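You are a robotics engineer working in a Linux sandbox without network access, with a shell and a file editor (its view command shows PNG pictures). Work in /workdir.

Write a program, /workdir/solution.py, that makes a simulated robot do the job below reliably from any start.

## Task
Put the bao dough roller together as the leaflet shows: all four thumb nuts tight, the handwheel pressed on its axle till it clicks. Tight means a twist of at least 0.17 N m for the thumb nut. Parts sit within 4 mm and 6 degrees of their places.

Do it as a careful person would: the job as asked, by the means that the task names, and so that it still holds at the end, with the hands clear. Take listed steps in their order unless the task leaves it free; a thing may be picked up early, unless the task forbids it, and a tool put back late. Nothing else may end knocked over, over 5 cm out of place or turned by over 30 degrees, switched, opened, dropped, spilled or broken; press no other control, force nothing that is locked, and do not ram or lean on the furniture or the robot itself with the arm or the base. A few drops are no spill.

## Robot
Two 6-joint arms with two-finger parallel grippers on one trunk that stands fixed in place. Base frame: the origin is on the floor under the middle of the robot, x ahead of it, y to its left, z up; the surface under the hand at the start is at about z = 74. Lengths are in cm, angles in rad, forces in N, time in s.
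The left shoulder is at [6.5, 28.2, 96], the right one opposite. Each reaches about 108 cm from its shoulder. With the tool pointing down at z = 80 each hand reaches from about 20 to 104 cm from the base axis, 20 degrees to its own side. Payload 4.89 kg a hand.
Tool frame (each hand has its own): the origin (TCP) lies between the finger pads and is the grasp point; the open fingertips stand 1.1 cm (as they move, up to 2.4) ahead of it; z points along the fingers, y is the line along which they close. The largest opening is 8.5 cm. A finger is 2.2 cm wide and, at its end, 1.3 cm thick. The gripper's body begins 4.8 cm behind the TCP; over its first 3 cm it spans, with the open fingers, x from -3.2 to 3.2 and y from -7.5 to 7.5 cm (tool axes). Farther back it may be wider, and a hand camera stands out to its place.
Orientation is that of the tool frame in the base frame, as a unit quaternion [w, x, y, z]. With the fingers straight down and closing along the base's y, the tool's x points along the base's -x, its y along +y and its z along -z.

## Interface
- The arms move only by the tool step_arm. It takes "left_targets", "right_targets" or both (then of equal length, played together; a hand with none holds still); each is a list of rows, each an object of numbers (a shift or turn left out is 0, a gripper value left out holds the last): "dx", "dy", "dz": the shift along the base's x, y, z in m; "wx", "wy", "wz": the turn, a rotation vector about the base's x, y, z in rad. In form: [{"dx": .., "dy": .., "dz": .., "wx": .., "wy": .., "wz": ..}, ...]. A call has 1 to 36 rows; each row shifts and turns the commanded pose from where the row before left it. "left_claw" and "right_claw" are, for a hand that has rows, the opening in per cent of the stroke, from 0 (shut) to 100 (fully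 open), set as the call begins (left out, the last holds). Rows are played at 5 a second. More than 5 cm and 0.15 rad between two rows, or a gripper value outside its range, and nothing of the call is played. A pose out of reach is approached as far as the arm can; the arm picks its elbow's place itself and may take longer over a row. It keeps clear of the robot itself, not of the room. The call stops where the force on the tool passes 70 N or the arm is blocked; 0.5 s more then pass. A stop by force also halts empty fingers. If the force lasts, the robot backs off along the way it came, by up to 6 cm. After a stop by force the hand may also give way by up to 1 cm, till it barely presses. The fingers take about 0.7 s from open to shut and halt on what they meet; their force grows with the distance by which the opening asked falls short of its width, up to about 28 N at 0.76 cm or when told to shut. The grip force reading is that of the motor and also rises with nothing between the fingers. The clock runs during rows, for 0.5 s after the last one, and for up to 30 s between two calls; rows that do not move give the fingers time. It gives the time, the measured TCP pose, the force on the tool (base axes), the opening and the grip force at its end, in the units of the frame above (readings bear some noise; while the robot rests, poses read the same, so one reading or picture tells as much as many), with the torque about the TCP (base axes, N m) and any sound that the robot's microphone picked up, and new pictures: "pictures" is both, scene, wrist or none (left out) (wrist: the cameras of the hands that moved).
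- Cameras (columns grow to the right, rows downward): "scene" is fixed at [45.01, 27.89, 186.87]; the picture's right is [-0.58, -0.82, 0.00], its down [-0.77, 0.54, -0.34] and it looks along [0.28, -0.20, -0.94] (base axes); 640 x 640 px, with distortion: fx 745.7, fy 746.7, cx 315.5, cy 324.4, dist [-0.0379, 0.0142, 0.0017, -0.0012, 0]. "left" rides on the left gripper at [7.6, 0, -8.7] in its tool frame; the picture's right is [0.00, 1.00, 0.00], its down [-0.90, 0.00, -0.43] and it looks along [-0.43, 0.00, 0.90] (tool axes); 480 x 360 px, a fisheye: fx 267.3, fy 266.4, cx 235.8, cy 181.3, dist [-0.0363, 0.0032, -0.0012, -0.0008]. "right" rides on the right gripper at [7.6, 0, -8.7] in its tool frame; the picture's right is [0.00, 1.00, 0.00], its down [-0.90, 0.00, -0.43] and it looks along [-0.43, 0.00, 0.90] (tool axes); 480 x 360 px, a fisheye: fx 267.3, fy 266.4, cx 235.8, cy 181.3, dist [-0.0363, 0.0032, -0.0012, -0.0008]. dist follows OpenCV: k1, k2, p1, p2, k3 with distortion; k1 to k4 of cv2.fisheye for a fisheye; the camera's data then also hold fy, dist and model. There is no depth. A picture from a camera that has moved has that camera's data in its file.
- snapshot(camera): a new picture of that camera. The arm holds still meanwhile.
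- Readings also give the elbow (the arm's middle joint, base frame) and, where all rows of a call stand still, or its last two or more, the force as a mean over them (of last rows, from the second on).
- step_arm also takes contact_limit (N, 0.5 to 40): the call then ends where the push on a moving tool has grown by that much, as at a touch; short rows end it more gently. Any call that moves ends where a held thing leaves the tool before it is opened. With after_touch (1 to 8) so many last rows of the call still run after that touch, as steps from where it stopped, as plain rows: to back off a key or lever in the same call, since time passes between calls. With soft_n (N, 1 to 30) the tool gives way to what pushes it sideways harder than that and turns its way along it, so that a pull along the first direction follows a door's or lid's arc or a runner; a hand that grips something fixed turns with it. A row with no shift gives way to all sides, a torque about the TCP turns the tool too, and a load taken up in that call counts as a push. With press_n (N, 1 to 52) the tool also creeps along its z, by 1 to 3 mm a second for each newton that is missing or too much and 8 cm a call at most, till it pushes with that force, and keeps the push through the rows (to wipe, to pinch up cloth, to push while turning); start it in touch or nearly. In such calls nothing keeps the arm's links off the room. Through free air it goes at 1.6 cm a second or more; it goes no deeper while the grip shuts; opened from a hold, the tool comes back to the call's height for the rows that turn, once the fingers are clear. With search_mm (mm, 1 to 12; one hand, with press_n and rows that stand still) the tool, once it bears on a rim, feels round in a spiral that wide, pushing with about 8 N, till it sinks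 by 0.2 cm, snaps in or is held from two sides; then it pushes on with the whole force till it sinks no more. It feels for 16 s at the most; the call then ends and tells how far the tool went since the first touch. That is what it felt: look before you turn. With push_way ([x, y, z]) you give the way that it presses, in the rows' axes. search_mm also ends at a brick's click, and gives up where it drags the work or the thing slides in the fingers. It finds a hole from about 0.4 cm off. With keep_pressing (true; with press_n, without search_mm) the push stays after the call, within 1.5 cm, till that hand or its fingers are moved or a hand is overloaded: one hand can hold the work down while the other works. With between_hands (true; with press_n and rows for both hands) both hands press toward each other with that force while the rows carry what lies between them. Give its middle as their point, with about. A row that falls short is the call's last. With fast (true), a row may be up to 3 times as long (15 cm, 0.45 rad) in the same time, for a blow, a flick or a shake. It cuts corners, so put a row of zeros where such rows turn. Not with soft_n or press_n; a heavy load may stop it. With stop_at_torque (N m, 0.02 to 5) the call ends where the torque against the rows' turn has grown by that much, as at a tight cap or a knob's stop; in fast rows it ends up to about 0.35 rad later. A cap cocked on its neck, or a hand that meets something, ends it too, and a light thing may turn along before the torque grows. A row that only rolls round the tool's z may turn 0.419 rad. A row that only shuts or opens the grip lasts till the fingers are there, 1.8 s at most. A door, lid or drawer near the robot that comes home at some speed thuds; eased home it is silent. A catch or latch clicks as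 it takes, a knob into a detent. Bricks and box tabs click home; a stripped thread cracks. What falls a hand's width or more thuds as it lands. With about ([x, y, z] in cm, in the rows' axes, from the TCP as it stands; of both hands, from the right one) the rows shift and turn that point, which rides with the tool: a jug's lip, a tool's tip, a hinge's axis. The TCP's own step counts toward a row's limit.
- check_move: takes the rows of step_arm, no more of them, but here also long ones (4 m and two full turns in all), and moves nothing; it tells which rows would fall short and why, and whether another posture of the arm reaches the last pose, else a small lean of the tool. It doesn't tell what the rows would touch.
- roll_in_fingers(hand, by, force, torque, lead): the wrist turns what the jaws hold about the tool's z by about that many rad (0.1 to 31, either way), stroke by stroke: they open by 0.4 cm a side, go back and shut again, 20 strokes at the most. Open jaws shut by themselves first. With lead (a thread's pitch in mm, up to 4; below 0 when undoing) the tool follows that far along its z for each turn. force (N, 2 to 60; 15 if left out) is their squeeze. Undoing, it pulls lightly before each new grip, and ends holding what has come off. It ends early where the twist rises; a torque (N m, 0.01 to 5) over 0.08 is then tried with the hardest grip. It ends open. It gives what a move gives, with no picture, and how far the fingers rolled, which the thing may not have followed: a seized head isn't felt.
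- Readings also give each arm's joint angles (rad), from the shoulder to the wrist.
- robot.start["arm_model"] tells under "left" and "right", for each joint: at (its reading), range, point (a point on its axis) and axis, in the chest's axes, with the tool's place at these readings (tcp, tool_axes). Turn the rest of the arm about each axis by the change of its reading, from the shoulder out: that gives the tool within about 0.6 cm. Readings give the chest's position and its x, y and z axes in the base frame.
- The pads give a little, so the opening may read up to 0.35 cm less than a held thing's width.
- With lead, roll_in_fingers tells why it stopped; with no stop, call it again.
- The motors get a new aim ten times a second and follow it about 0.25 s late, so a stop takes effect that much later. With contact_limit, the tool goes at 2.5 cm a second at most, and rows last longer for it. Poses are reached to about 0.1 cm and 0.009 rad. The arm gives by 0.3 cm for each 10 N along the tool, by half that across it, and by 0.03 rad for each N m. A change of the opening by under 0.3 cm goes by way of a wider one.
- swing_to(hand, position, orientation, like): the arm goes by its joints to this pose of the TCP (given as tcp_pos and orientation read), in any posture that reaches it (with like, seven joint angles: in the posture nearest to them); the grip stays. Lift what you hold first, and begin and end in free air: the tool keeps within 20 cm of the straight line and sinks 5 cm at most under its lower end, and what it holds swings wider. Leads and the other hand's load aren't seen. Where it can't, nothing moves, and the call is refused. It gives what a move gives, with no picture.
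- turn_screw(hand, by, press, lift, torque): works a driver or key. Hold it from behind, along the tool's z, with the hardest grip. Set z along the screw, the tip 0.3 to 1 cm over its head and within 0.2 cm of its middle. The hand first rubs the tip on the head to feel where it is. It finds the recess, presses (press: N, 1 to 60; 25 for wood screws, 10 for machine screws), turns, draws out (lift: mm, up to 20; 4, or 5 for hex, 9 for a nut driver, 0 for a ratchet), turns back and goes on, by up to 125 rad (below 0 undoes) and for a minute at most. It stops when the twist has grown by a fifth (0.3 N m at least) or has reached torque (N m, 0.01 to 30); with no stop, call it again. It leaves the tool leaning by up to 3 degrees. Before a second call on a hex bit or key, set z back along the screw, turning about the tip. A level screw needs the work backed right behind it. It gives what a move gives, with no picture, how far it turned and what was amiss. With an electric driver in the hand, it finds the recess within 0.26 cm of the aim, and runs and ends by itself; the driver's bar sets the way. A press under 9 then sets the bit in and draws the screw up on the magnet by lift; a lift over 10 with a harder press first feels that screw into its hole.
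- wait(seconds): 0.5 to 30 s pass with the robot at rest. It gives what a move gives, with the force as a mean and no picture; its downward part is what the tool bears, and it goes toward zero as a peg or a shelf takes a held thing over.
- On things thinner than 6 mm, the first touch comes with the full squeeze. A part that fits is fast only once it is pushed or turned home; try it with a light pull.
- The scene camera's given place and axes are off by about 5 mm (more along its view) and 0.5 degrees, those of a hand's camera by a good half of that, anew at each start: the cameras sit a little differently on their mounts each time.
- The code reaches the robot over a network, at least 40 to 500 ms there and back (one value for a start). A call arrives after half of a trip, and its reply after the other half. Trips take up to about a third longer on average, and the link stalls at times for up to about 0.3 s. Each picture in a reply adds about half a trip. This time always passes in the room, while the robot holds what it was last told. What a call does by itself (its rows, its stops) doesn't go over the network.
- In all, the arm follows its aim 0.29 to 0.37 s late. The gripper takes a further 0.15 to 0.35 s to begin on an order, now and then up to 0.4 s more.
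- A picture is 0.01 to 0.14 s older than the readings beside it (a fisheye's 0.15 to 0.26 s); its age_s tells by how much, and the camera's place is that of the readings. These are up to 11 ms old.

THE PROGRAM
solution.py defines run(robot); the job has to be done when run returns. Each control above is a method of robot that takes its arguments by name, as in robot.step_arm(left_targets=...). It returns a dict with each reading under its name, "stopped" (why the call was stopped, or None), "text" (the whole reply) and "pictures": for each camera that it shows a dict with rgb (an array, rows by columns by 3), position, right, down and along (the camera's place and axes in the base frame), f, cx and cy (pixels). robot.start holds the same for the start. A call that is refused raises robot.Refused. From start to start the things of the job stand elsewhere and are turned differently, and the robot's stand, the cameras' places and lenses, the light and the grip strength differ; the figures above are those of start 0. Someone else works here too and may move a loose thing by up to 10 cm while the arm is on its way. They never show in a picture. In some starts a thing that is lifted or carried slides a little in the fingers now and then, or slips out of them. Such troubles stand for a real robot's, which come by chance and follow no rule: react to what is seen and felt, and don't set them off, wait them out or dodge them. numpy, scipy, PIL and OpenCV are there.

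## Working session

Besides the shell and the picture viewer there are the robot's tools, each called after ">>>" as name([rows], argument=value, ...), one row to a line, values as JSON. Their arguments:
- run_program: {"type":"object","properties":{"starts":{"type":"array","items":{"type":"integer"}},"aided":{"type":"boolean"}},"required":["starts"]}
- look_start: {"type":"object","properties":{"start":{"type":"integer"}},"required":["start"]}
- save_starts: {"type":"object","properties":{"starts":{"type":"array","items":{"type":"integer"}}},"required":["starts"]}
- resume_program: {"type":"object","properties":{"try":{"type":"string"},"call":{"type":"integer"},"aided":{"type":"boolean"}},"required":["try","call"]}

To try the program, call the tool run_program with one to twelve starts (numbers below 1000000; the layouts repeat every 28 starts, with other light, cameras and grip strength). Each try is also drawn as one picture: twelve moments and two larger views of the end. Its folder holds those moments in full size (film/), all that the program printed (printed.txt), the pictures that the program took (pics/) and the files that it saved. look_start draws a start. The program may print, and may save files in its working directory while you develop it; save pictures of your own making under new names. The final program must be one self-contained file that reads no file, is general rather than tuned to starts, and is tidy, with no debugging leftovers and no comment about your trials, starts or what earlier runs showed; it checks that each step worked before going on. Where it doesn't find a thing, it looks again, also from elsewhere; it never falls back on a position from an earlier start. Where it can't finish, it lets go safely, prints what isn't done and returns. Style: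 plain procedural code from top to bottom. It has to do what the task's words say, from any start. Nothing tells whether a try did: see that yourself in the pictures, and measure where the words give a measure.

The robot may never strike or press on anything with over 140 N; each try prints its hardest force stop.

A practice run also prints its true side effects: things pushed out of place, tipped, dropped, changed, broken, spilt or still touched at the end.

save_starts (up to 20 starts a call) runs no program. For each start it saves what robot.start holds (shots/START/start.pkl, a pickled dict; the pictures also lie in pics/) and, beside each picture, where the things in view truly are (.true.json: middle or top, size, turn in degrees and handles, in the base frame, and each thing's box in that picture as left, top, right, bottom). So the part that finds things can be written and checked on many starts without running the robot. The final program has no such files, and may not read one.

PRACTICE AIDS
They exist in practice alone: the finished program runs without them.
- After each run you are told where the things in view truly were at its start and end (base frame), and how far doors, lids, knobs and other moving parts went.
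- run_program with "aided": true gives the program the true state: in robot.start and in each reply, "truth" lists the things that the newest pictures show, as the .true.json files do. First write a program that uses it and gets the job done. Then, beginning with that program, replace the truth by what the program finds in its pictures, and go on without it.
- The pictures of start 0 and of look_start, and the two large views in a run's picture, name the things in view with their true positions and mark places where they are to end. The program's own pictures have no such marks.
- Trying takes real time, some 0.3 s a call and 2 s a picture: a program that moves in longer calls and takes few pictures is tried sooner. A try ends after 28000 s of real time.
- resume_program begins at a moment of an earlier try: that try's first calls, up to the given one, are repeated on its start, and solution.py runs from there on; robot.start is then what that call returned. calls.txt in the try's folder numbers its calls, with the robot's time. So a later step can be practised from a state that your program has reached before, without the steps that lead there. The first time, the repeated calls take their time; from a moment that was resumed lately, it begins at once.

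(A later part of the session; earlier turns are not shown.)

```bash
cd /workdir; ls -la src tmp | head -100; wc -l src/*
```

```text
src:
total 88
drwxr-xr-x 2 agent agent  4096 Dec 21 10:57 .
drwxr-xr-x 8 agent agent  4096 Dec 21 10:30 ..
-rw-r--r-- 1 agent agent  4975 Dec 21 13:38 a_geom.py
-rw-r--r-- 1 agent agent  7151 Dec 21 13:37 b_parts.py
-rw-r--r-- 1 agent agent 11088 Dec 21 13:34 c2_find.py
-rw-r--r-- 1 agent agent  8161 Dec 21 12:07 c_vision.py
-rw-r--r-- 1 agent agent  3948 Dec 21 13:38 d_motion.py
-rw-r--r-- 1 agent agent 12599 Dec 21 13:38 e_plan.py
-rw-r--r-- 1 agent agent  6986 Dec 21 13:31 f_look.py
-rw-r--r-- 1 agent agent 15316 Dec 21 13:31 g_act.py

tmp:
total 290444
drwxr-xr-x 3 agent agent     4096 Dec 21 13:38 .
drwxr-xr-x 8 agent agent     4096 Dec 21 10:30 ..
-rw-r--r-- 1 agent agent  3637030 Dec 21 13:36 a.png
-rw-r--r-- 1 agent agent  1787760 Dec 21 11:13 b.png
-rw-r--r-- 1 agent agent     1370 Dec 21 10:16 base_lib.py
-rw-r--r-- 1 agent agent      698 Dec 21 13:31 build.py
-rw-r--r-- 1 agent agent     3663 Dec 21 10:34 cad.py
-rw-r--r-- 1 agent agent     1315 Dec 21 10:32 cal0.pkl
-rw-r--r-- 1 agent agent     1388 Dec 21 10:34 cal1.pkl
-rw-r--r-- 1 agent agent     1472 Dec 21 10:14 cam.py
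-rw-r--r-- 1 agent agent     2088 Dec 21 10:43 dev.py
-rw-r--r-- 1 agent agent     4206 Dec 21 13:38 devlib.py
-rw-r--r-- 1 agent agent      244 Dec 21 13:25 l.txt
-rw-r--r-- 1 agent agent    73602 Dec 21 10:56 layouts.pkl
-rw-r--r-- 1 agent agent     1038 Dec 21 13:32 lib.py
-rw-r--r-- 1 agent agent  3335641 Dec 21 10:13 m0.png
-rw-r--r-- 1 agent agent  3293729 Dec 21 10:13 m12.png
-rw-r--r-- 1 agent agent  3353607 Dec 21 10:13 m18.png
-rw-r--r-- 1 agent agent  2203592 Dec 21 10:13 m24.png
-rw-r--r-- 1 agent agent  3210214 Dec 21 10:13 m6.png
-rw-r--r-- 1 agent agent     3979 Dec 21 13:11 n0.txt
-rw-r--r-- 1 agent agent     4141 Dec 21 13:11 n17.txt
-rw-r--r-- 1 agent agent     3640 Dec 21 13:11 n22.txt
-rw-r--r-- 1 agent agent     4606 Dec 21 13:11 n5.txt
-rw-r--r-- 1 agent agent     1914 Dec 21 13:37 o1.txt
-rw-r--r-- 1 agent agent     1907 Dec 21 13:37 o2.txt
-rw-r--r-- 1 agent agent      638 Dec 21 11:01 ov.py
-rw-r--r-- 1 agent agent      969 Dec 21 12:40 p0.txt
-rw-r--r-- 1 agent agent     1173 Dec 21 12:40 p1.txt
-rw-r--r-- 1 agent agent   352624 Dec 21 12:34 prof
drwxr-xr-x 2 agent agent     4096 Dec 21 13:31 src_025
-rw-r--r-- 1 agent agent      702 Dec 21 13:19 stat.py
-rw-r--r-- 1 agent agent     1614 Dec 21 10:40 survey_run.py
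-rw-r--r-- 1 agent agent     1576 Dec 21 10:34 t1.py
-rw-r--r-- 1 agent agent      193 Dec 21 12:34 t10.py
-rw-r--r-- 1 agent agent     3764 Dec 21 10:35 t2.py
-rw-r--r-- 1 agent agent      790 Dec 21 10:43 t3.py
-rw-r--r-- 1 agent agent      486 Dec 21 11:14 t4.py
-rw-r--r-- 1 agent agent     1033 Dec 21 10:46 t5.py
-rw-r--r-- 1 agent agent     1193 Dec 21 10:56 t6.py
-rw-r--r-- 1 agent agent     2241 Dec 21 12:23 t7.py
-rw-r--r-- 1 agent agent      836 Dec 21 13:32 t8.py
-rw-r--r-- 1 agent agent     1362 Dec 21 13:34 t9.py
-rw-r--r-- 1 agent agent 45991032 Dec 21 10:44 views13.pkl
-rw-r--r-- 1 agent agent 45991032 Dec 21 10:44 views19.pkl
-rw-r--r-- 1 agent agent 45991032 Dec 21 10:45 views22.pkl
-rw-r--r-- 1 agent agent 45991032 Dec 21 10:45 views27.pkl
-rw-r--r-- 1 agent agent 45991032 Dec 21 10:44 views3.pkl
-rw-r--r-- 1 agent agent 45991032 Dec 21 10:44 views7.pkl
-rw-r--r-- 1 agent agent      866 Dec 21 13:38 x_drop.py
-rw-r--r-- 1 agent agent     1031 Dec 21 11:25 x_hyst.py
-rw-r--r-- 1 agent agent     1347 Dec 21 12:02 x_probe.py
-rw-r--r-- 1 agent agent      393 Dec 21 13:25 z.py
  147 src/a_geom.py
  149 src/b_parts.py
  193 src/c2_find.py
  156 src/c_vision.py
   93 src/d_motion.py
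  253 src/e_plan.py
  171 src/f_look.py
  349 src/g_act.py
 1511 total
```

```bash
cd /workdir; cat tmp/build.py; cat src/a_*.py src/b_parts.py
```

```text
import sys,glob,re
# usage: build.py [final] [last=N] [resume=path] [extra=file]
opt=dict(a.split('=') if '=' in a else (a,1) for a in sys.argv[1:])
files=['a_geom','b_parts','c_vision','c2_find','d_motion','e_plan','f_look','g_act']
src=[open(f'/workdir/src/{f}.py').read() for f in files]
if 'final' in opt:
    text=''.join(l for l in ''.join(src).splitlines(True) if not l.rstrip().endswith('#dev'))
else:
    text=src[0]+'\n'+open('/workdir/tmp/devlib.py').read()+f"\ndev.last={opt.get('last')}\n"+''.join(src[1:])
    if 'extra' in opt: text+='\n'+open(opt['extra']).read()
open('/workdir/solution.py','w').write(text)
compile(text,'solution.py','exec')
print(len(text.splitlines()),'lines')
from functools import cache
from itertools import islice, product

import cv2
import numpy as np
from scipy.ndimage import maximum_filter1d
from scipy.spatial.transform import Rotation

X, Y, Z = np.eye(3)


# ---------------------------------------------------------------- poses (4 x 4, cm)

def shift(*p):
    T = np.eye(4)
    T[:3, 3] = np.ravel(p)
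    return T


def turn(vector):
    T = np.eye(4)
    T[:3, :3] = cv2.Rodrigues(np.array(vector, float))[0]
    return T


def inv(T):
    return np.linalg.inv(T)


def carry(T, points):
    return np.asarray(points, float) @ T[:3, :3].T + T[:3, 3]


def rotvec(T):
    return Rotation.from_matrix(T[:3, :3]).as_rotvec()


def nudge(step):
    """The pose of a small shift (step[:3]) and turn (step[3:])."""
    return shift(step[:3]) @ turn(step[3:])


def length(v):
    return np.linalg.norm(v, axis=-1)


def unit(v):
    return v / (length(v)[..., None] + 1e-12)


def tilt_of(cosine):
    return np.arccos(np.clip(cosine, -1, 1))


# ---------------------------------------------------------------- shapes

# An edge sample is a point, a direction and a kind: plain, a crease that may be faint, or rounded off.
CREASE, ROUNDED = np.eye(7)[6], 2 * np.eye(7)[6]


def box(centre, size):
    return np.array(centre, float), np.array(size, float) / 2, None


def rod(centre, axis, diameter, long):
    half = np.full(3, diameter / 2)
    half[axis] = long / 2
    return np.array(centre, float), half, axis


def line(a, b, spacing=0.25):
    a, b = np.array(a, float), np.array(b, float)
    n = max(1, int(length(b - a) / spacing + 0.37))
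    points = a + np.outer((np.arange(n) + 0.5) / n, b - a)
    return np.hstack([points, np.tile(unit(b - a), (n, 1)), np.zeros((n, 1))])


def ring(centre, axis, diameter, n=24):
    angle = np.arange(n)[:, None] * 2 * np.pi / n
    a, b = np.delete(np.eye(3), axis, 0)
    points = centre + diameter / 2 * (np.cos(angle) * a + np.sin(angle) * b)
    return np.hstack([points, np.cos(angle) * b - np.sin(angle) * a, np.zeros((n, 1))])


def rims(solid, spacing=0.25):
    """The sharp edges of a box or a rod."""
    centre, half, axis = solid
    edges = []
    if axis is None:
        for k in range(3):
            a, b, c = np.roll(np.diag(half), k, 0)
            edges += [line(centre + s * b + t * c - a, centre + s * b + t * c + a, spacing)
                      for s in (-1, 1) for t in (-1, 1)]
    else:
        along, diameter = half[axis] * np.eye(3)[axis], 2 * half[axis - 1]
        edges = [ring(centre + s * along, axis, diameter, int(10 * diameter + 6.37)) for s in (-1, 1)]
    return np.vstack(edges) + CREASE


def rectangle(centre, size):
    corners = [centre + np.array([s * size[0], t * size[1], 0]) / 2 for s, t in ((-1, -1), (1, -1), (1, 1), (-1, 1))]
    return np.vstack([line(corners[k - 1], corners[k]) for k in range(4)])


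def outline(shape, eye):
    """All edge samples of a shape, with the flanks of its rods as seen from the eye."""
    edges = [shape["edges"]]
    for centre, half, axis in shape["solids"]:
        if axis is not None:
            along, radius = np.eye(3)[axis], half[axis - 1]
            toward = (eye - centre) * (1 - along)
            if length(toward) > 1.5 * radius:
                sine = radius / length(toward)
                for side in (-1, 1):
                    flank = centre + radius * (sine * unit(toward)
                                               + side * np.sqrt(1 - sine ** 2) * np.cross(along, unit(toward)))
                    edges.append(line(flank - half * along, flank + half * along))
    return np.vstack(edges)


def hidden(solids, points, eye, grow=-0.03):
    """Which of the points the solids hide from the eye."""
    ray = eye - points + 1e-9
    out = np.zeros(len(points), bool)
    for centre, half, axis in solids:
        q, half = points - centre, half + grow
        t1, t2 = (-half - q) / ray, (half - q) / ray
        enter, leave = np.minimum(t1, t2).max(1), np.maximum(t1, t2).min(1)
        if axis is not None:
            flat_q, flat_ray = np.delete(q, axis, 1), np.delete(ray, axis, 1)
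            a, b = (flat_ray ** 2).sum(1), (flat_q * flat_ray).sum(1)
            root = np.sqrt(np.maximum(b * b - a * ((flat_q ** 2).sum(1) - half[axis - 1] ** 2), 0))
            enter, leave = np.maximum(enter, (-b - root) / a), np.minimum(leave, (-b + root) / a)
        out |= (leave > np.maximum(enter, 0)) & (enter < 1)
    return out


def distance(solids, points):
    """Each point's distance from the nearest of the solids; 0 inside."""
    columns = points.reshape(-1, 3).T.copy()
    nearest = np.full(columns.shape[1], np.inf)
    for centre, half, axis in solids:
        q = np.abs(columns - centre[:, None])
        if axis is not None:
            q[axis - 1], q[axis - 2] = np.hypot(q[axis - 1], q[axis - 2]), 0
        nearest = np.minimum(nearest, (np.maximum(q - half[:, None], 0) ** 2).sum(0))
    return np.sqrt(nearest).reshape(points.shape[:-1])


# ---------------------------------------------------------------- the gripper

# The hand camera's pose in the tool's frame by its drawing; the true one is measured at each start.
MOUNT = nudge(np.array([7.63, 0, -8.68, -0.3487, -0.3487, 1.5415]))


def tip_length(gap):
    """How far the fingertips stand ahead of the TCP at this opening."""
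    return np.interp(gap, [0, 1.2, 2.45, 3.83, 5.52, 6.83, 8.52], [2.38, 2.43, 2.40, 2.28, 2.02, 1.67, 1.08])


def fingers(gap):
    tip = tip_length(gap)
    return [solid for side in (-1, 1) for solid in (box((0, side * (gap / 2 + 0.375), tip - 0.3), (2.2, 0.75, 0.6)),
                                                    box((0, side * (gap / 2 + 0.65), tip - 2.45), (2.2, 1.3, 3.7)),
                                                    box((0, side * (gap / 2 + 1.5), tip - 5.0), (3, 3, 2)))]


def blinds(gap):
    """What of the gripper stands in its own camera's view."""
    return fingers(gap) + [box((0, 0, -7.1), (4.4, 8, 4.6))] + [box((0, y, -6.3), (2.8, 1.6, 5.8)) for y in (-6.7, 6.7)]


@cache
def hand_shape(gap):
    """The fingers with their links, the gripper's body, the camera with its bracket, and the wrist."""
    end = np.interp(gap, [1, 3.4, 7.3], [0.4, 1.0, 2.7])
    solids = fingers(gap) + [box((0, side * (gap / 2 + 2.95), -end - 3), (1.8, 1.6, 6)) for side in (-1, 1)]
    solids += [box((0, 0, -6.4), (6.4, 10, 3.2)), box((8.05, 0, -9.95), (3.5, 3.6, 3.3)),
               box((0.5, 0, -10.3), (12, 3.6, 4)), box((0, 0, -17), (7.6, 7.6, 18))]
    return solids, np.vstack([rims(solid, 0.5)[:, :3] for solid in solids])


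# ---------------------------------------------------------------- the things
# Each is drawn as it sits in the finished roller, with its origin under its middle:
# x runs from the feed shelf to the dough tray, y to the left, z up.

TABLE = 74.0
STUDS = [(u, v) for v in (7, -7) for u in (-2.4, 2.4)]
STUD_TOP = 11.6


def shape_of(colour, solids, marks=(), plain=None):
    """solids make up the body; the edges are those of the first plain of them and the marks."""
    return {"colour": colour, "solids": solids, "edges": np.vstack([*map(rims, solids[:plain]), *marks]),
            "frame": np.vstack([rims(solid)[:, :3] for solid in solids])}


def base_shape():
    plate = box((0.3, 0, 0.5), (22.6, 17.6, 0.5))
    posts = [box((-7.1, v, 2.65), (4.1, 1.05, 3.8)) for v in (-5, 5)]
    pins = [rod((-7.1, v, 5.25), 2, 0.55, 1.3) for v in (-5, 5)]
    studs = [rod((u, v, 6.1), 2, 0.77, 10.7) for u, v in STUDS]
    rails = [((7.48, s * 5.93, 1.5), (3.8, 0.34)) for s in (-1, 1)]
    rails += [((7.48 + s * 3.69, 0, 1.5), (0.34, 7)) for s in (-1, 1)]
    tabs = [((8, s * 9.9, 0.37), (2.3, 2.05)) for s in (-1, 1)]
    low = [box((c[0], c[1], c[2] / 2), (*size, c[2])) for c, size in rails + tabs]
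    marks = [rectangle(*r) for r in rails + tabs] + [ring((u, v, STUD_TOP), 2, 0.6, 12) for u, v in STUDS]
    return shape_of("red", [plate] + posts + pins + studs + low, marks, plain=3)


def block_shape(colour, height, grooves):
    """grooves: the heights of the faces that have a half-round bearing."""
    marks = [ring((u, 0, z), 2, 0.95) for u in (-2.4, 2.4) for z in (0, height)]
    for z in grooves:
        marks += [line((u, -0.8, z), (u, 0.8, z), 0.2) for u in (-0.5, 0.5)]
        for v in (-0.8, 0.8):
            arc = ring((0, v, z), 1, 1.0)
            marks.append(arc[(arc[:, 2] > 0.1) & (arc[:, 2] < height - 0.1)])
    shape = shape_of(colour, [box((0, 0, height / 2), (6.6, 1.6, height))], marks)
    edges = shape["edges"]
    cut = (np.abs(edges[:, 0]) < 0.5) & (edges[:, 6] > 0) & np.isin(edges[:, 2].round(2), grooves)
    return {**shape, "edges": edges[~cut]}


def tray_shape():
    """Its corners are round, so only the straight parts of its edges are drawn."""
    solids, marks = [box((0, 0, 0.2), (5.6, 10, 0.2))], []
    for s in (-1, 1):
        solids += [box((s * 3.14, 0, 1.27), (0.28, 10.5, 1.8)), box((0, s * 5.34, 1.27), (6.1, 0.28, 1.8))]
        for inset, z, kind in ((0.02, 0.37, ROUNDED), (0.02, 2.17, ROUNDED), (0.3, 2.17, CREASE)):
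            marks += [line((s * (3.3 - inset), -4.9, z), (s * (3.3 - inset), 4.9, z)) + kind,
                      line((-2.7, s * (5.5 - inset), z), (2.7, s * (5.5 - inset), z)) + kind]
    return shape_of("blue", solids, marks, plain=0)


def roller_solids(right_end, x=0.0, z=1.8):
    return [rod((x, 0, z), 1, 3.6, 11.8), rod((x, (8.2 - right_end) / 2, z), 1, 0.98, 8.2 + right_end)]


REST = box((0, 0, 0.25), (11.6, 13.8, 0.5))
SHAPES = {
    "base": base_shape(),
    "leaflet": shape_of("pale", [box((14.85, 0, -0.1), (29.7, 42, 0.2))]),
    "full rest": shape_of("wood", [REST] + roller_solids(8.2, -3.3, 2.3) + roller_solids(10.6, 3.3, 2.3)),
    "rest": shape_of("wood", [REST] + [box((0, v, 0.9), (11, 1.0, 0.9)) for v in (-4.8, 4.8)], plain=1),
    "dough tray": tray_shape(),
    "feed shelf": shape_of("grey", [box((0, 0, 0.2), (7.2, 12, 0.4))]
                           + [box((0, v, 1), (7.2, 0.3, 2)) for v in (-5.85, 5.85)],
                           [ring((0, v, z), 2, 0.75) for v in (-5, 5) for z in (0, 0.4)]),
    "brass block": block_shape("gold", 2.6, [2.6]),
    "white block": block_shape("pale", 4.0, [0, 4.0]),
    "black block": block_shape("dark", 2.4, [0]),
    "wooden roller": shape_of("wood", roller_solids(8.2)),
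    "steel roller": shape_of("grey", roller_solids(10.6)),
    "finger guard": shape_of("pale", [box((0, 0, 0.2), (6.6, 16, 0.4)), box((0, 0, 1.15), (1.3, 4.9, 1.5))],
                             [ring((u, v, z), 2, 0.96) for u, v in STUDS for z in (0, 0.4)]),
    "thumb nut": shape_of("gold", [rod((0, 0, 0.7), 2, 2.1, 1.3)], [ring((0, 0, z), 2, 0.8) for z in (0, 1.4)]),
    "handwheel": shape_of("red", [rod((0, 0, 0.85), 2, 5.6, 1.6), rod((1.75, 0, 2.9), 2, 1.36, 2.5)]),
}



def thing_at(name, pose):
    return {**SHAPES[name], "name": name, "pose": pose, "fitted": False, "disturbed": False}


def corners(name, pose):
    return carry(pose, SHAPES[name]["frame"])


def middle(name, pose):
    points = corners(name, pose)
    return (points.min(0) + points.max(0)) / 2


def grounded(name, pose):
    """The pose shifted so that the thing has its middle over the origin and its lowest point at height 0."""
    return shift(*-middle(name, pose)[:2], -corners(name, pose)[:, 2].min()) @ pose


def upright_lies(name):
    """A part stands on the table; a roller may also lie on its rest."""
    return [np.eye(4)] + [shift(0, 0, 0.5)] * ("roller" in name)


@cache
def fallen_lies(name):
    """The ways in which a part may lie or lean after a fall, without those that look alike."""
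    most = 45 if "roller" in name else 90 if name in ("thumb nut", "white block") else 180
    lies = []
    for tilt in np.radians(np.arange(0, most + 1, 15)):
        n = 2 * int(4 * np.sin(tilt) + 0.9) or 0.5
        headings = {"thumb nut": [0], "wooden roller": [0], "steel roller": [0, np.pi],
                    "handwheel": np.arange(2 * n) * np.pi / n}.get(name, np.arange(n) * np.pi / n)
        lies += [grounded(name, turn(tilt * np.array([np.cos(a), np.sin(a), 0]))) for a in headings]
    return lies
```

```bash
cd /workdir; cat src/c_vision.py src/c2_find.py
```

```text
# ---------------------------------------------------------------- pictures

def make_view(picture, tool_pose, mount, gap):
    """A hand camera's picture with the camera's pose and with what the fingers leave clear of it."""
    view = {"image": cv2.GaussianBlur(picture["rgb"].astype(np.float32), (0, 0), 0.6),
            "focal": np.array([picture["f"], picture["fy"]]), "centre": np.array([picture["cx"], picture["cy"]]),
            "dist": picture["dist"], "pose": tool_pose @ mount, "tool": tool_pose, "fingers": blinds(gap)}
    view["rgb"] = picture["rgb"]  #dev
    height, width = view["image"].shape[:2]
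    clear = in_picture(view, np.stack(np.meshgrid(np.arange(width), np.arange(height)), -1)).astype(np.uint8)
    for centre, half, _ in view["fingers"]:
        rim = carry(tool_pose, rims((centre, half + 0.15, None), 1.0)[:, :3])
        cv2.fillConvexPoly(clear, cv2.convexHull(project(view, rim).astype(np.int32)), 0)
    view["clear"] = clear.astype(np.float32)
    pixels = view["image"][clear > 0][::7]
    view["table colour"] = np.median(pixels[np.ptp(pixels, axis=1) < 0.3 * pixels.max(1)], axis=0)
    return view


def project(view, points):
    """Pixels of base-frame points in a hand camera's fisheye picture."""
    p = (points - view["pose"][:3, 3]) @ view["pose"][:3, :3]
    radius = np.hypot(p[..., 0], p[..., 1]) + 1e-9
    angle = np.minimum(np.arctan2(radius, p[..., 2]), 1.4)
    bent = angle * np.polyval([*view["dist"][::-1], 1], angle ** 2) / radius
    return p[..., :2] * bent[..., None] * view["focal"] + view["centre"]


def sample(image, pixels):
    """The image at pixels of the shape (rows, columns, 2)."""
    return cv2.remap(image, pixels.astype(np.float32), None, cv2.INTER_LINEAR, borderMode=cv2.BORDER_REPLICATE)


def in_picture(view, pixels):
    height, width = view["image"].shape[:2]
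    inside = (pixels > 4).all(-1) & (pixels < [width - 5, height - 5]).all(-1)
    return inside & (length(pixels - view["centre"]) < view["focal"][0])


def in_sight(view, points, others):
    """Which points lie in the picture, behind neither the fingers nor the other things."""
    eye = view["pose"][:3, 3]
    seen = in_picture(view, project(view, points))
    for solids, pose, grow in [(view["fingers"], view["tool"], 0.08)] + [(t["solids"], t["pose"], 0) for t in others]:
        back = inv(pose)
        seen &= ~hidden(solids, carry(back, points), carry(back, eye), grow)
    return seen


def visible_edges(view, shape, pose, others):
    """The shape's edge samples that the view should show, without creases that are round or crowd a contour."""
    eye = carry(inv(pose), view["pose"][:3, 3])
    edges = outline(shape, eye)
    edges = edges[~hidden(shape["solids"], edges[:, :3], eye)]
    edges = edges[in_sight(view, carry(pose, edges[:, :3]), others)]
    points = edges[:, :3]
    crease = edges[:, 6] > 0
    crease &= hidden(shape["solids"], points, points + 0.4 * unit(points - eye), -0.005)
    pixels = project(view, carry(pose, points))
    along = unit(project(view, carry(pose, points + 0.01 * edges[:, 3:6])) - pixels)
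    crowded = ((length(pixels[crease, None] - pixels[~crease]) < 4.5)
               & (np.abs(along[crease] @ along[~crease].T) > 0.9)).any(1)
    return np.delete(edges, np.flatnonzero(crease)[crowded | (edges[crease, 6] > 1)], 0)


def edge_profiles(view, edges, pose, reach):
    """Look across each edge sample, up to reach pixels, for the picture's edges.

    Gives the samples' points, how their pixel moves across the edge with the point,
    and for each half pixel across the contrast of an edge that lies there, and its exact offset.
    """
    points = carry(pose, edges[:, :3])
    pixels = project(view, points)
    slope = np.stack([project(view, points + 0.01 * a) - pixels for a in (X, Y, Z)], -1) / 0.01
    along = unit(np.einsum("nij,nj->ni", slope, edges[:, 3:6] @ pose[:3, :3].T))
    across = along[:, ::-1] * [1, -1]
    steps = np.arange(-reach - 0.5, reach + 0.6, 0.5)
    probe = pixels[:, None] + steps[:, None] * across[:, None]
    change = [sum(sample(view["image"], probe + s * along[:, None] + d * across[:, None]) for s in (-1, 0, 1))
              for d in (-0.6, 0.6)]
    contrast = length(change[1] - change[0]) / (change[0].mean((1, 2))[:, None] + 90)
    before, top, after = contrast[:, :-2], contrast[:, 1:-1], contrast[:, 2:]
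    offsets = steps[1:-1] + 0.25 * np.clip((after - before) / (2 * top - before - after + 1e-9), -1, 1)
    return points, np.einsum("ni,nij->nj", across, slope), top * ((top >= before) & (top > after)), offsets


def strength_of(contrast):
    return np.clip((contrast - 0.02) / 0.06, 0, 1)


def match_edges(view, edges, pose, reach):
    """As edge_profiles, but with only the likeliest edge of each sample: its offset and its strength from 0 to 1."""
    points, slope, contrast, offsets = edge_profiles(view, edges, pose, reach)
    best = np.arange(len(points)), (contrast * np.exp(-(offsets / reach) ** 2)).argmax(1)
    return points, slope, offsets[best], strength_of(contrast[best])


def leverage(pose, points, slope):
    """How the matched edges move in the picture as the pose shifts along and turns about its own axes."""
    slope = slope @ pose[:3, :3]
    return np.hstack([slope, np.cross(carry(inv(pose), points), slope)])


def solve(J, offset, strength, reach, stiffness, moved):
    """The step that best explains the offsets, wrong matches aside, and the share of edges that it explains."""
    step = np.zeros(J.shape[1])
    for _ in range(4):
        weighted = J.T * strength / (1 + ((offset - J @ step) / (0.25 * reach)) ** 2) ** 2 / reach
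        step = np.linalg.solve(weighted @ J + np.diag(stiffness), weighted @ offset - stiffness * moved)
    return step, float(np.mean(strength * np.exp(-(offset - J @ step) ** 2)))


def scan(J, contrast, leeway):
    """Of many steps within the leeway, the one that puts most edge samples on edges."""
    merit = strength_of(contrast) + np.minimum(contrast, 0.3)
    middle, rows = merit.shape[1] // 2, np.arange(len(J))
    merit = np.max([np.roll(merit, k, 1) * np.exp(-(k / 3) ** 2) for k in range(-4, 5)], 0)
    merit[:, [0, -1]] = 0
    draws = np.random.default_rng(0).normal(size=(3, 1500, 6))
    best = np.zeros((1, 6))
    for draw, spread in zip(draws, (1, 0.25, 0.1)):
        tried = np.vstack([best, best[np.arange(len(draw)) % len(best)] + spread * draw])
        cells = np.clip(2 * (tried * leeway) @ J.T + middle + 0.5, 0, 2 * middle).astype(int)
        best = tried[np.argsort(0.01 * length(tried * (leeway > 1e-4)) ** 2 - merit[rows, cells].mean(1))[:30]]
    return best[0] * leeway


def fit(shape, pose, views, leeway, others=(), axes=None):
    """Move the pose till the shape's edges lie on those of the pictures.

    leeway: how far it may move along and about each of the axes (a frame; level and at its origin if left out).
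    Gives the pose and the share of its edges that were found.
    """
    start = shift(pose[:3, 3]) if axes is None else axes
    frame, own, leeway = start, inv(start) @ pose, np.array(leeway) + 1e-5
    for k, reach in enumerate((30, 4, 3, 2, 2, 2)):
        pose = frame @ own
        if k < 2:
            edges = [visible_edges(view, shape, pose, others) for view in views]
        if sum(len(e) for e in edges) < 12:
            return pose, 0.0
        if k == 0:
            every = sum(len(e) for e in edges) // 500 + 1
            found = [edge_profiles(view, e[::every], pose, reach) for view, e in zip(views, edges) if len(e)]
            points, slope, contrast, _ = map(np.concatenate, zip(*found))
            step = scan(leverage(frame, points, slope), contrast, leeway)
        else:
            found = [match_edges(view, e, pose, reach) for view, e in zip(views, edges) if len(e)]
            points, slope, offset, strength = map(np.concatenate, zip(*found))
            moved = inv(start) @ frame
            step, support = solve(leverage(frame, points, slope), offset, strength, reach, leeway ** -2,
                                  np.r_[moved[:3, 3], rotvec(moved)])
        frame = frame @ nudge(step)
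    return frame @ own, support


def calibrate(views, base):
    """Fit the base's pose and the camera's true place on its mount to views from all sides."""
    shape, correction = SHAPES["base"], np.eye(4)
    stiffness = 1 / np.array([3, 3, 1e-3, 1e-5, 1e-5, 0.2] + [0.4] * 3 + [0.006] * 3) ** 2
    for reach in (14, 14, 10, 10, 7, 7, 5, 4, 3, 3, 2, 2, 2):
        found = []
        for view in views:
            view = {**view, "pose": view["pose"] @ correction}
            edges = visible_edges(view, shape, base, ())
            if len(edges):
                points, slope, offset, strength = match_edges(view, edges, base, reach)
                J = [leverage(pose, points, sign * slope) for pose, sign in ((base, 1), (view["pose"], -1))]
                found.append((np.hstack(J), offset, strength))
        J, offset, strength = map(np.concatenate, zip(*found))
        moved = np.r_[np.zeros(6), correction[:3, 3], rotvec(correction)]
        step, support = solve(J, offset, strength, reach, stiffness, moved)
        base, correction = base @ nudge(step[:6]), correction @ nudge(step[6:])
    return base, correction, support


# ---------------------------------------------------------------- finding things on the table

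CELL, LEVEL, MARGIN = 0.25, 0.7, 13
LOW_CORNER, HIGH_CORNER = np.array([54.0, -55.0]), np.array([112.0, 55.0])
ON_TABLE = (0.35, 0.35, 0, 0, 0, 0.06)
TUMBLED = (0.4, 0.4, 0.4, 0.1, 0.1, 0.08)
COLOURS = ("red", "blue", "gold", "wood", "dark", "pale", "grey")


def colour_maps(image, table_colour):
    """How much each pixel is of each of the COLOURS, from 0 to 1; the table counts as grey."""
    red, green, blue = np.moveaxis(np.log((image + 6) / (table_colour + 6)), -1, 0)
    warm, yellow, light = red - green, green - blue, (red + green + blue) / 3
    plain = 1 - (np.hypot(warm, yellow) - 0.15) / 0.15
    maps = [(warm - 0.35) / 0.25,
            (blue - red - 0.3) / 0.25,
            np.minimum((yellow - 0.3) / 0.25, (0.7 - warm) / 0.2),
            np.minimum((yellow - 0.15) / 0.15, (0.6 - warm) / 0.2),
            np.minimum((-light - 0.35) / 0.35, plain + 1),
            np.minimum((light + 0.15) / 0.3, plain),
            np.minimum((light + 0.9) / 0.3, plain)]
    return np.clip(np.stack(maps, -1), 0, 1).astype(np.float32)


def plan_view(views, low, high, height):
    """The plane at this height from above, averaged over the views: edges by 8 directions, then COLOURS; 0 to 250."""
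    xs, ys = (np.arange(low[k], high[k], CELL) for k in (0, 1))
    points = np.stack(np.broadcast_arrays(xs[:, None], ys, TABLE + height), -1)
    total = np.zeros((len(xs), len(ys), 8 + len(COLOURS)), np.float32)
    weights = np.full((len(xs), len(ys), 1), 0.02, np.float32)
    angles = np.arange(8, dtype=np.float32) * np.pi / 4
    for view in views:
        pixels = project(view, points).astype(np.float32)
        steep = np.clip(unit(view["pose"][:3, 3] - points)[..., 2:], 0, 1).astype(np.float32)
        weight = sample(view["clear"], pixels)[..., None] * steep ** 4
        image = sample(view["image"], pixels)
        gx, gy = (cv2.Sobel(image, -1, *d) / (4 * image.mean(-1, keepdims=True) + 120) for d in ((0, 1), (1, 0)))
        a, b = (gx * gx - gy * gy).sum(-1, keepdims=True), (2 * gx * gy).sum(-1, keepdims=True)
        size = np.hypot(a, b) + 1e-9
        aligned = np.maximum((a * np.cos(angles) + b * np.sin(angles)) / size, 0) ** 2
        edges = cv2.dilate(aligned * np.clip((np.sqrt(size) - 0.03) / 0.12, 0, 1), np.ones((3, 3)))
        total += weight * np.dstack([edges, colour_maps(image, view["table colour"])])
        weights += weight
    return (250 * total / weights).astype(np.uint8)


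def stencil(shape, lie):
    """Level edges of a shape that lies on the table in this way, and some points of its upper and lower sides."""
    back = inv(lie)
    eye = carry(back, 1000 * Z)
    edges = outline(shape, eye)
    edges = edges[~hidden(shape["solids"], edges[:, :3] + 0.5 * back[:3, 2], eye, 0.03)]
    points, along = carry(lie, edges[:, :3]), edges[:, 3:6] @ lie[:3, :3].T
    keep = np.flatnonzero((np.abs(along[:, 2]) < 0.5) & (points[:, 2] < 7))
    keep = keep[::len(keep) // 120 + 1]
    span = length(points[keep, :2]).max(initial=1)
    grid = np.linspace(-span, span, 48)
    columns = np.stack(np.meshgrid(grid, grid, np.arange(6.6, 0, -0.15), indexing="ij"), -1)
    inside = distance(shape["solids"], carry(back, columns)) < 0.05
    covered = cv2.erode((inside.any(-1) & ~inside[..., 0]).astype(np.uint8), np.ones((3, 3))) > 0
    some = np.random.default_rng(0).permutation(covered.sum())[:24]
    columns, inside, rows = columns[covered][some], inside[covered][some], np.arange(len(some))
    upper, lower = columns[rows, inside.argmax(-1)], columns[rows, -1 - inside[:, ::-1].argmax(-1)]
    return points[keep], np.arctan2(along[keep, 0], -along[keep, 1]), upper, lower, span


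def gap_to(things, points):
    """Each point's distance from the nearest of the things."""
    gaps = [distance(t["solids"], carry(inv(t["pose"]), points)) for t in things]
    return np.min([np.full(len(points), 99.0)] + gaps, 0)


def search_area(views, low, high, beneath=()):
    """Plan views of a part of the table at all heights, and the heights of the things that something may lie on."""
    low, high = np.maximum(low, LOW_CORNER), np.minimum(high, HIGH_CORNER)
    corner = np.array([*low - MARGIN, TABLE])
    outlines = [carry(t["pose"], rims(solid)[:, :3]) - corner for t in beneath for solid in t["solids"]]
    top = 7.5 + STUD_TOP * bool(beneath)
    maps = np.stack([plan_view(views, low - MARGIN, high + MARGIN, height) for height in np.arange(0, top, LEVEL)])
    ground = np.zeros(maps.shape[1:3], np.float32)
    for points in sorted(outlines, key=lambda points: points[:, 2].max()):
        hull = cv2.convexHull((points[:, 1::-1] / CELL).round().astype(np.int32))
        cv2.fillConvexPoly(ground, hull, min(points[:, 2].max(), STUD_TOP))
    spots = np.stack(np.meshgrid(*(np.arange(low[k], high[k], 2 * CELL) for k in (0, 1)), TABLE), -1).reshape(-1, 3)
    return {"views": views, "corner": corner, "maps": maps, "ground": ground, "spots": spots}


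def candidates(shape, lie, yaws, area, spots, count):
    """The likeliest scores and poses of the shape at these spots of the area, turned by up to yaws."""
    points, normals, upper, lower, span = stencil(shape, lie)
    maps, n = area["maps"], len(upper)
    if n < 4 or len(points) < 8:
        return []
    points = np.vstack([upper, points])
    _, rows, columns, channels = maps.shape
    starts = ((spots - area["corner"])[:, :2] / CELL).round().astype(int) @ [columns, 1]
    levels = (points[:, 2] / LEVEL).round().astype(int)
    best = np.zeros((len(spots), 3))
    for yaw in np.linspace(-yaws, yaws, int(yaws * (3.2 * min(span, 12) + 2.5)) + 1):
        cells = (carry(turn(yaw * Z), points)[:, :2] / CELL).round().astype(int) @ [columns, 1]
        channel = np.r_[[8 + COLOURS.index(shape["colour"])] * n, ((normals + yaw) * 8 / np.pi).round().astype(int) % 8]
        index = (levels * rows * columns + cells) * channels + channel
        rest = np.zeros(len(spots))
        if area["ground"].any():
            rest = (area["ground"].take(starts[:, None] + cells[:n], mode="clip") - lower[:, 2]).max(1).clip(0)
        at = (starts + (rest / LEVEL).round().astype(int) * rows * columns)[:, None] * channels
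        colour = maps.take(at + index[:n], mode="clip").mean(1) / 250
        likely = np.flatnonzero(colour > 0.3)
        score = colour[likely] * maps.take(at[likely] + index[n:], mode="clip").mean(1) / 250
        better = score > best[likely, 0]
        best[likely[better]] = np.c_[score, rest[likely], np.full(len(likely), yaw)][better]
    found = []
    while len(found) < count and best[:, 0].max(initial=0) > 0.1:
        k = best[:, 0].argmax()
        score, rest, yaw = best[k]
        found.append((score, shift(spots[k] + rest * Z) @ turn(yaw * Z) @ lie))
        best[length(spots - spots[k]) < 1.2] = 0
    return found


def likeliest(name, poses, views, leeway, others):
    """Fit the thing from each of the poses. Gives the result that explains most edges, and its share of edges found."""
    results = []
    for pose in poses:
        pose, support = fit(SHAPES[name], pose, views, leeway, others, shift(middle(name, pose)))
        count = sum(len(visible_edges(view, SHAPES[name], pose, others)) for view in views)
        results.append(((support - 0.35) * count, pose, support))
        dev.log("      tried", name, middle(name, pose), pose[2, :3], round(support, 2), count, round(results[-1][0]), level=2)  #dev
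    return max(results, key=lambda result: result[0])[1:]


def crank_turns(name, pose):
    """The pose, and for the handwheel the same with its crank anywhere round."""
    return [pose @ turn(k * np.pi / 6 * Z) for k in range(12 if name == "handwheel" else 1)]


def find(name, area, taken, lies=None, yaws=None):
    """The upright thing of this name that fits the area's pictures best, apart from the taken things, or None."""
    shape, best, merit = SHAPES[name], None, 0
    spots = area["spots"][gap_to(taken, area["spots"] + 0.4 * Z) > 0.6]
    yaws = yaws or (np.pi if name in ("handwheel", "steel roller", "full rest") else np.pi / 2)
    for lie in lies or upright_lies(name):
        for score, pose in candidates(shape, lie, yaws, area, spots, 4):
            pose, support = fit(shape, pose, area["views"], ON_TABLE, taken)
            dev.log("    candidate", name, pose[:2, 3], round(score, 2), round(support, 2), level=2)  #dev
            if support > 0.42 and support * score > merit:
                best, merit = pose, support * score
    if best is None:
        return None
    return thing_at(name, likeliest(name, crank_turns(name, best), area["views"], ON_TABLE, taken)[0])


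def find_fallen(name, area, taken, guesses):
    """The part of this name in whatever way it lies in the area or at one of the guesses, or None."""
    views = area["views"]
    found = [c for lie in fallen_lies(name) for c in candidates(SHAPES[name], lie, np.pi, area, area["spots"], 2)]
    poses = guesses + [pose for _, pose in sorted(found, key=lambda c: -c[0])[:30]]
    if not poses:
        return None
    pose = likeliest(name, poses, views, TUMBLED, taken)[0]
    centre = shift(middle(name, np.eye(4)))
    flips = [pose @ centre @ turn(np.pi * axis) @ inv(centre) for axis in (X, Y, Z)]
    flips = [flip for flip in flips if flip[2, 2] > min(lie[2, 2] for lie in fallen_lies(name)) - 0.1]
    pose, support = likeliest(name, crank_turns(name, pose) + flips, views, TUMBLED, taken)
    dev.log("    fallen", name, middle(name, pose), "up", pose[2, :3], round(support, 2), dev.err(thing_at(name, pose)))  #dev
    if pose[2, 2] > 0.95:
        level = shift(*pose[:2, 3], TABLE) @ turn(np.arctan2(pose[1, 0], pose[0, 0]) * Z)
        level, share = likeliest(name, [level @ lie for lie in upright_lies(name)], views, ON_TABLE, taken)
        if share > 0.9 * support:
            pose, support = level, share
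    return thing_at(name, pose) if support > 0.42 else None
```

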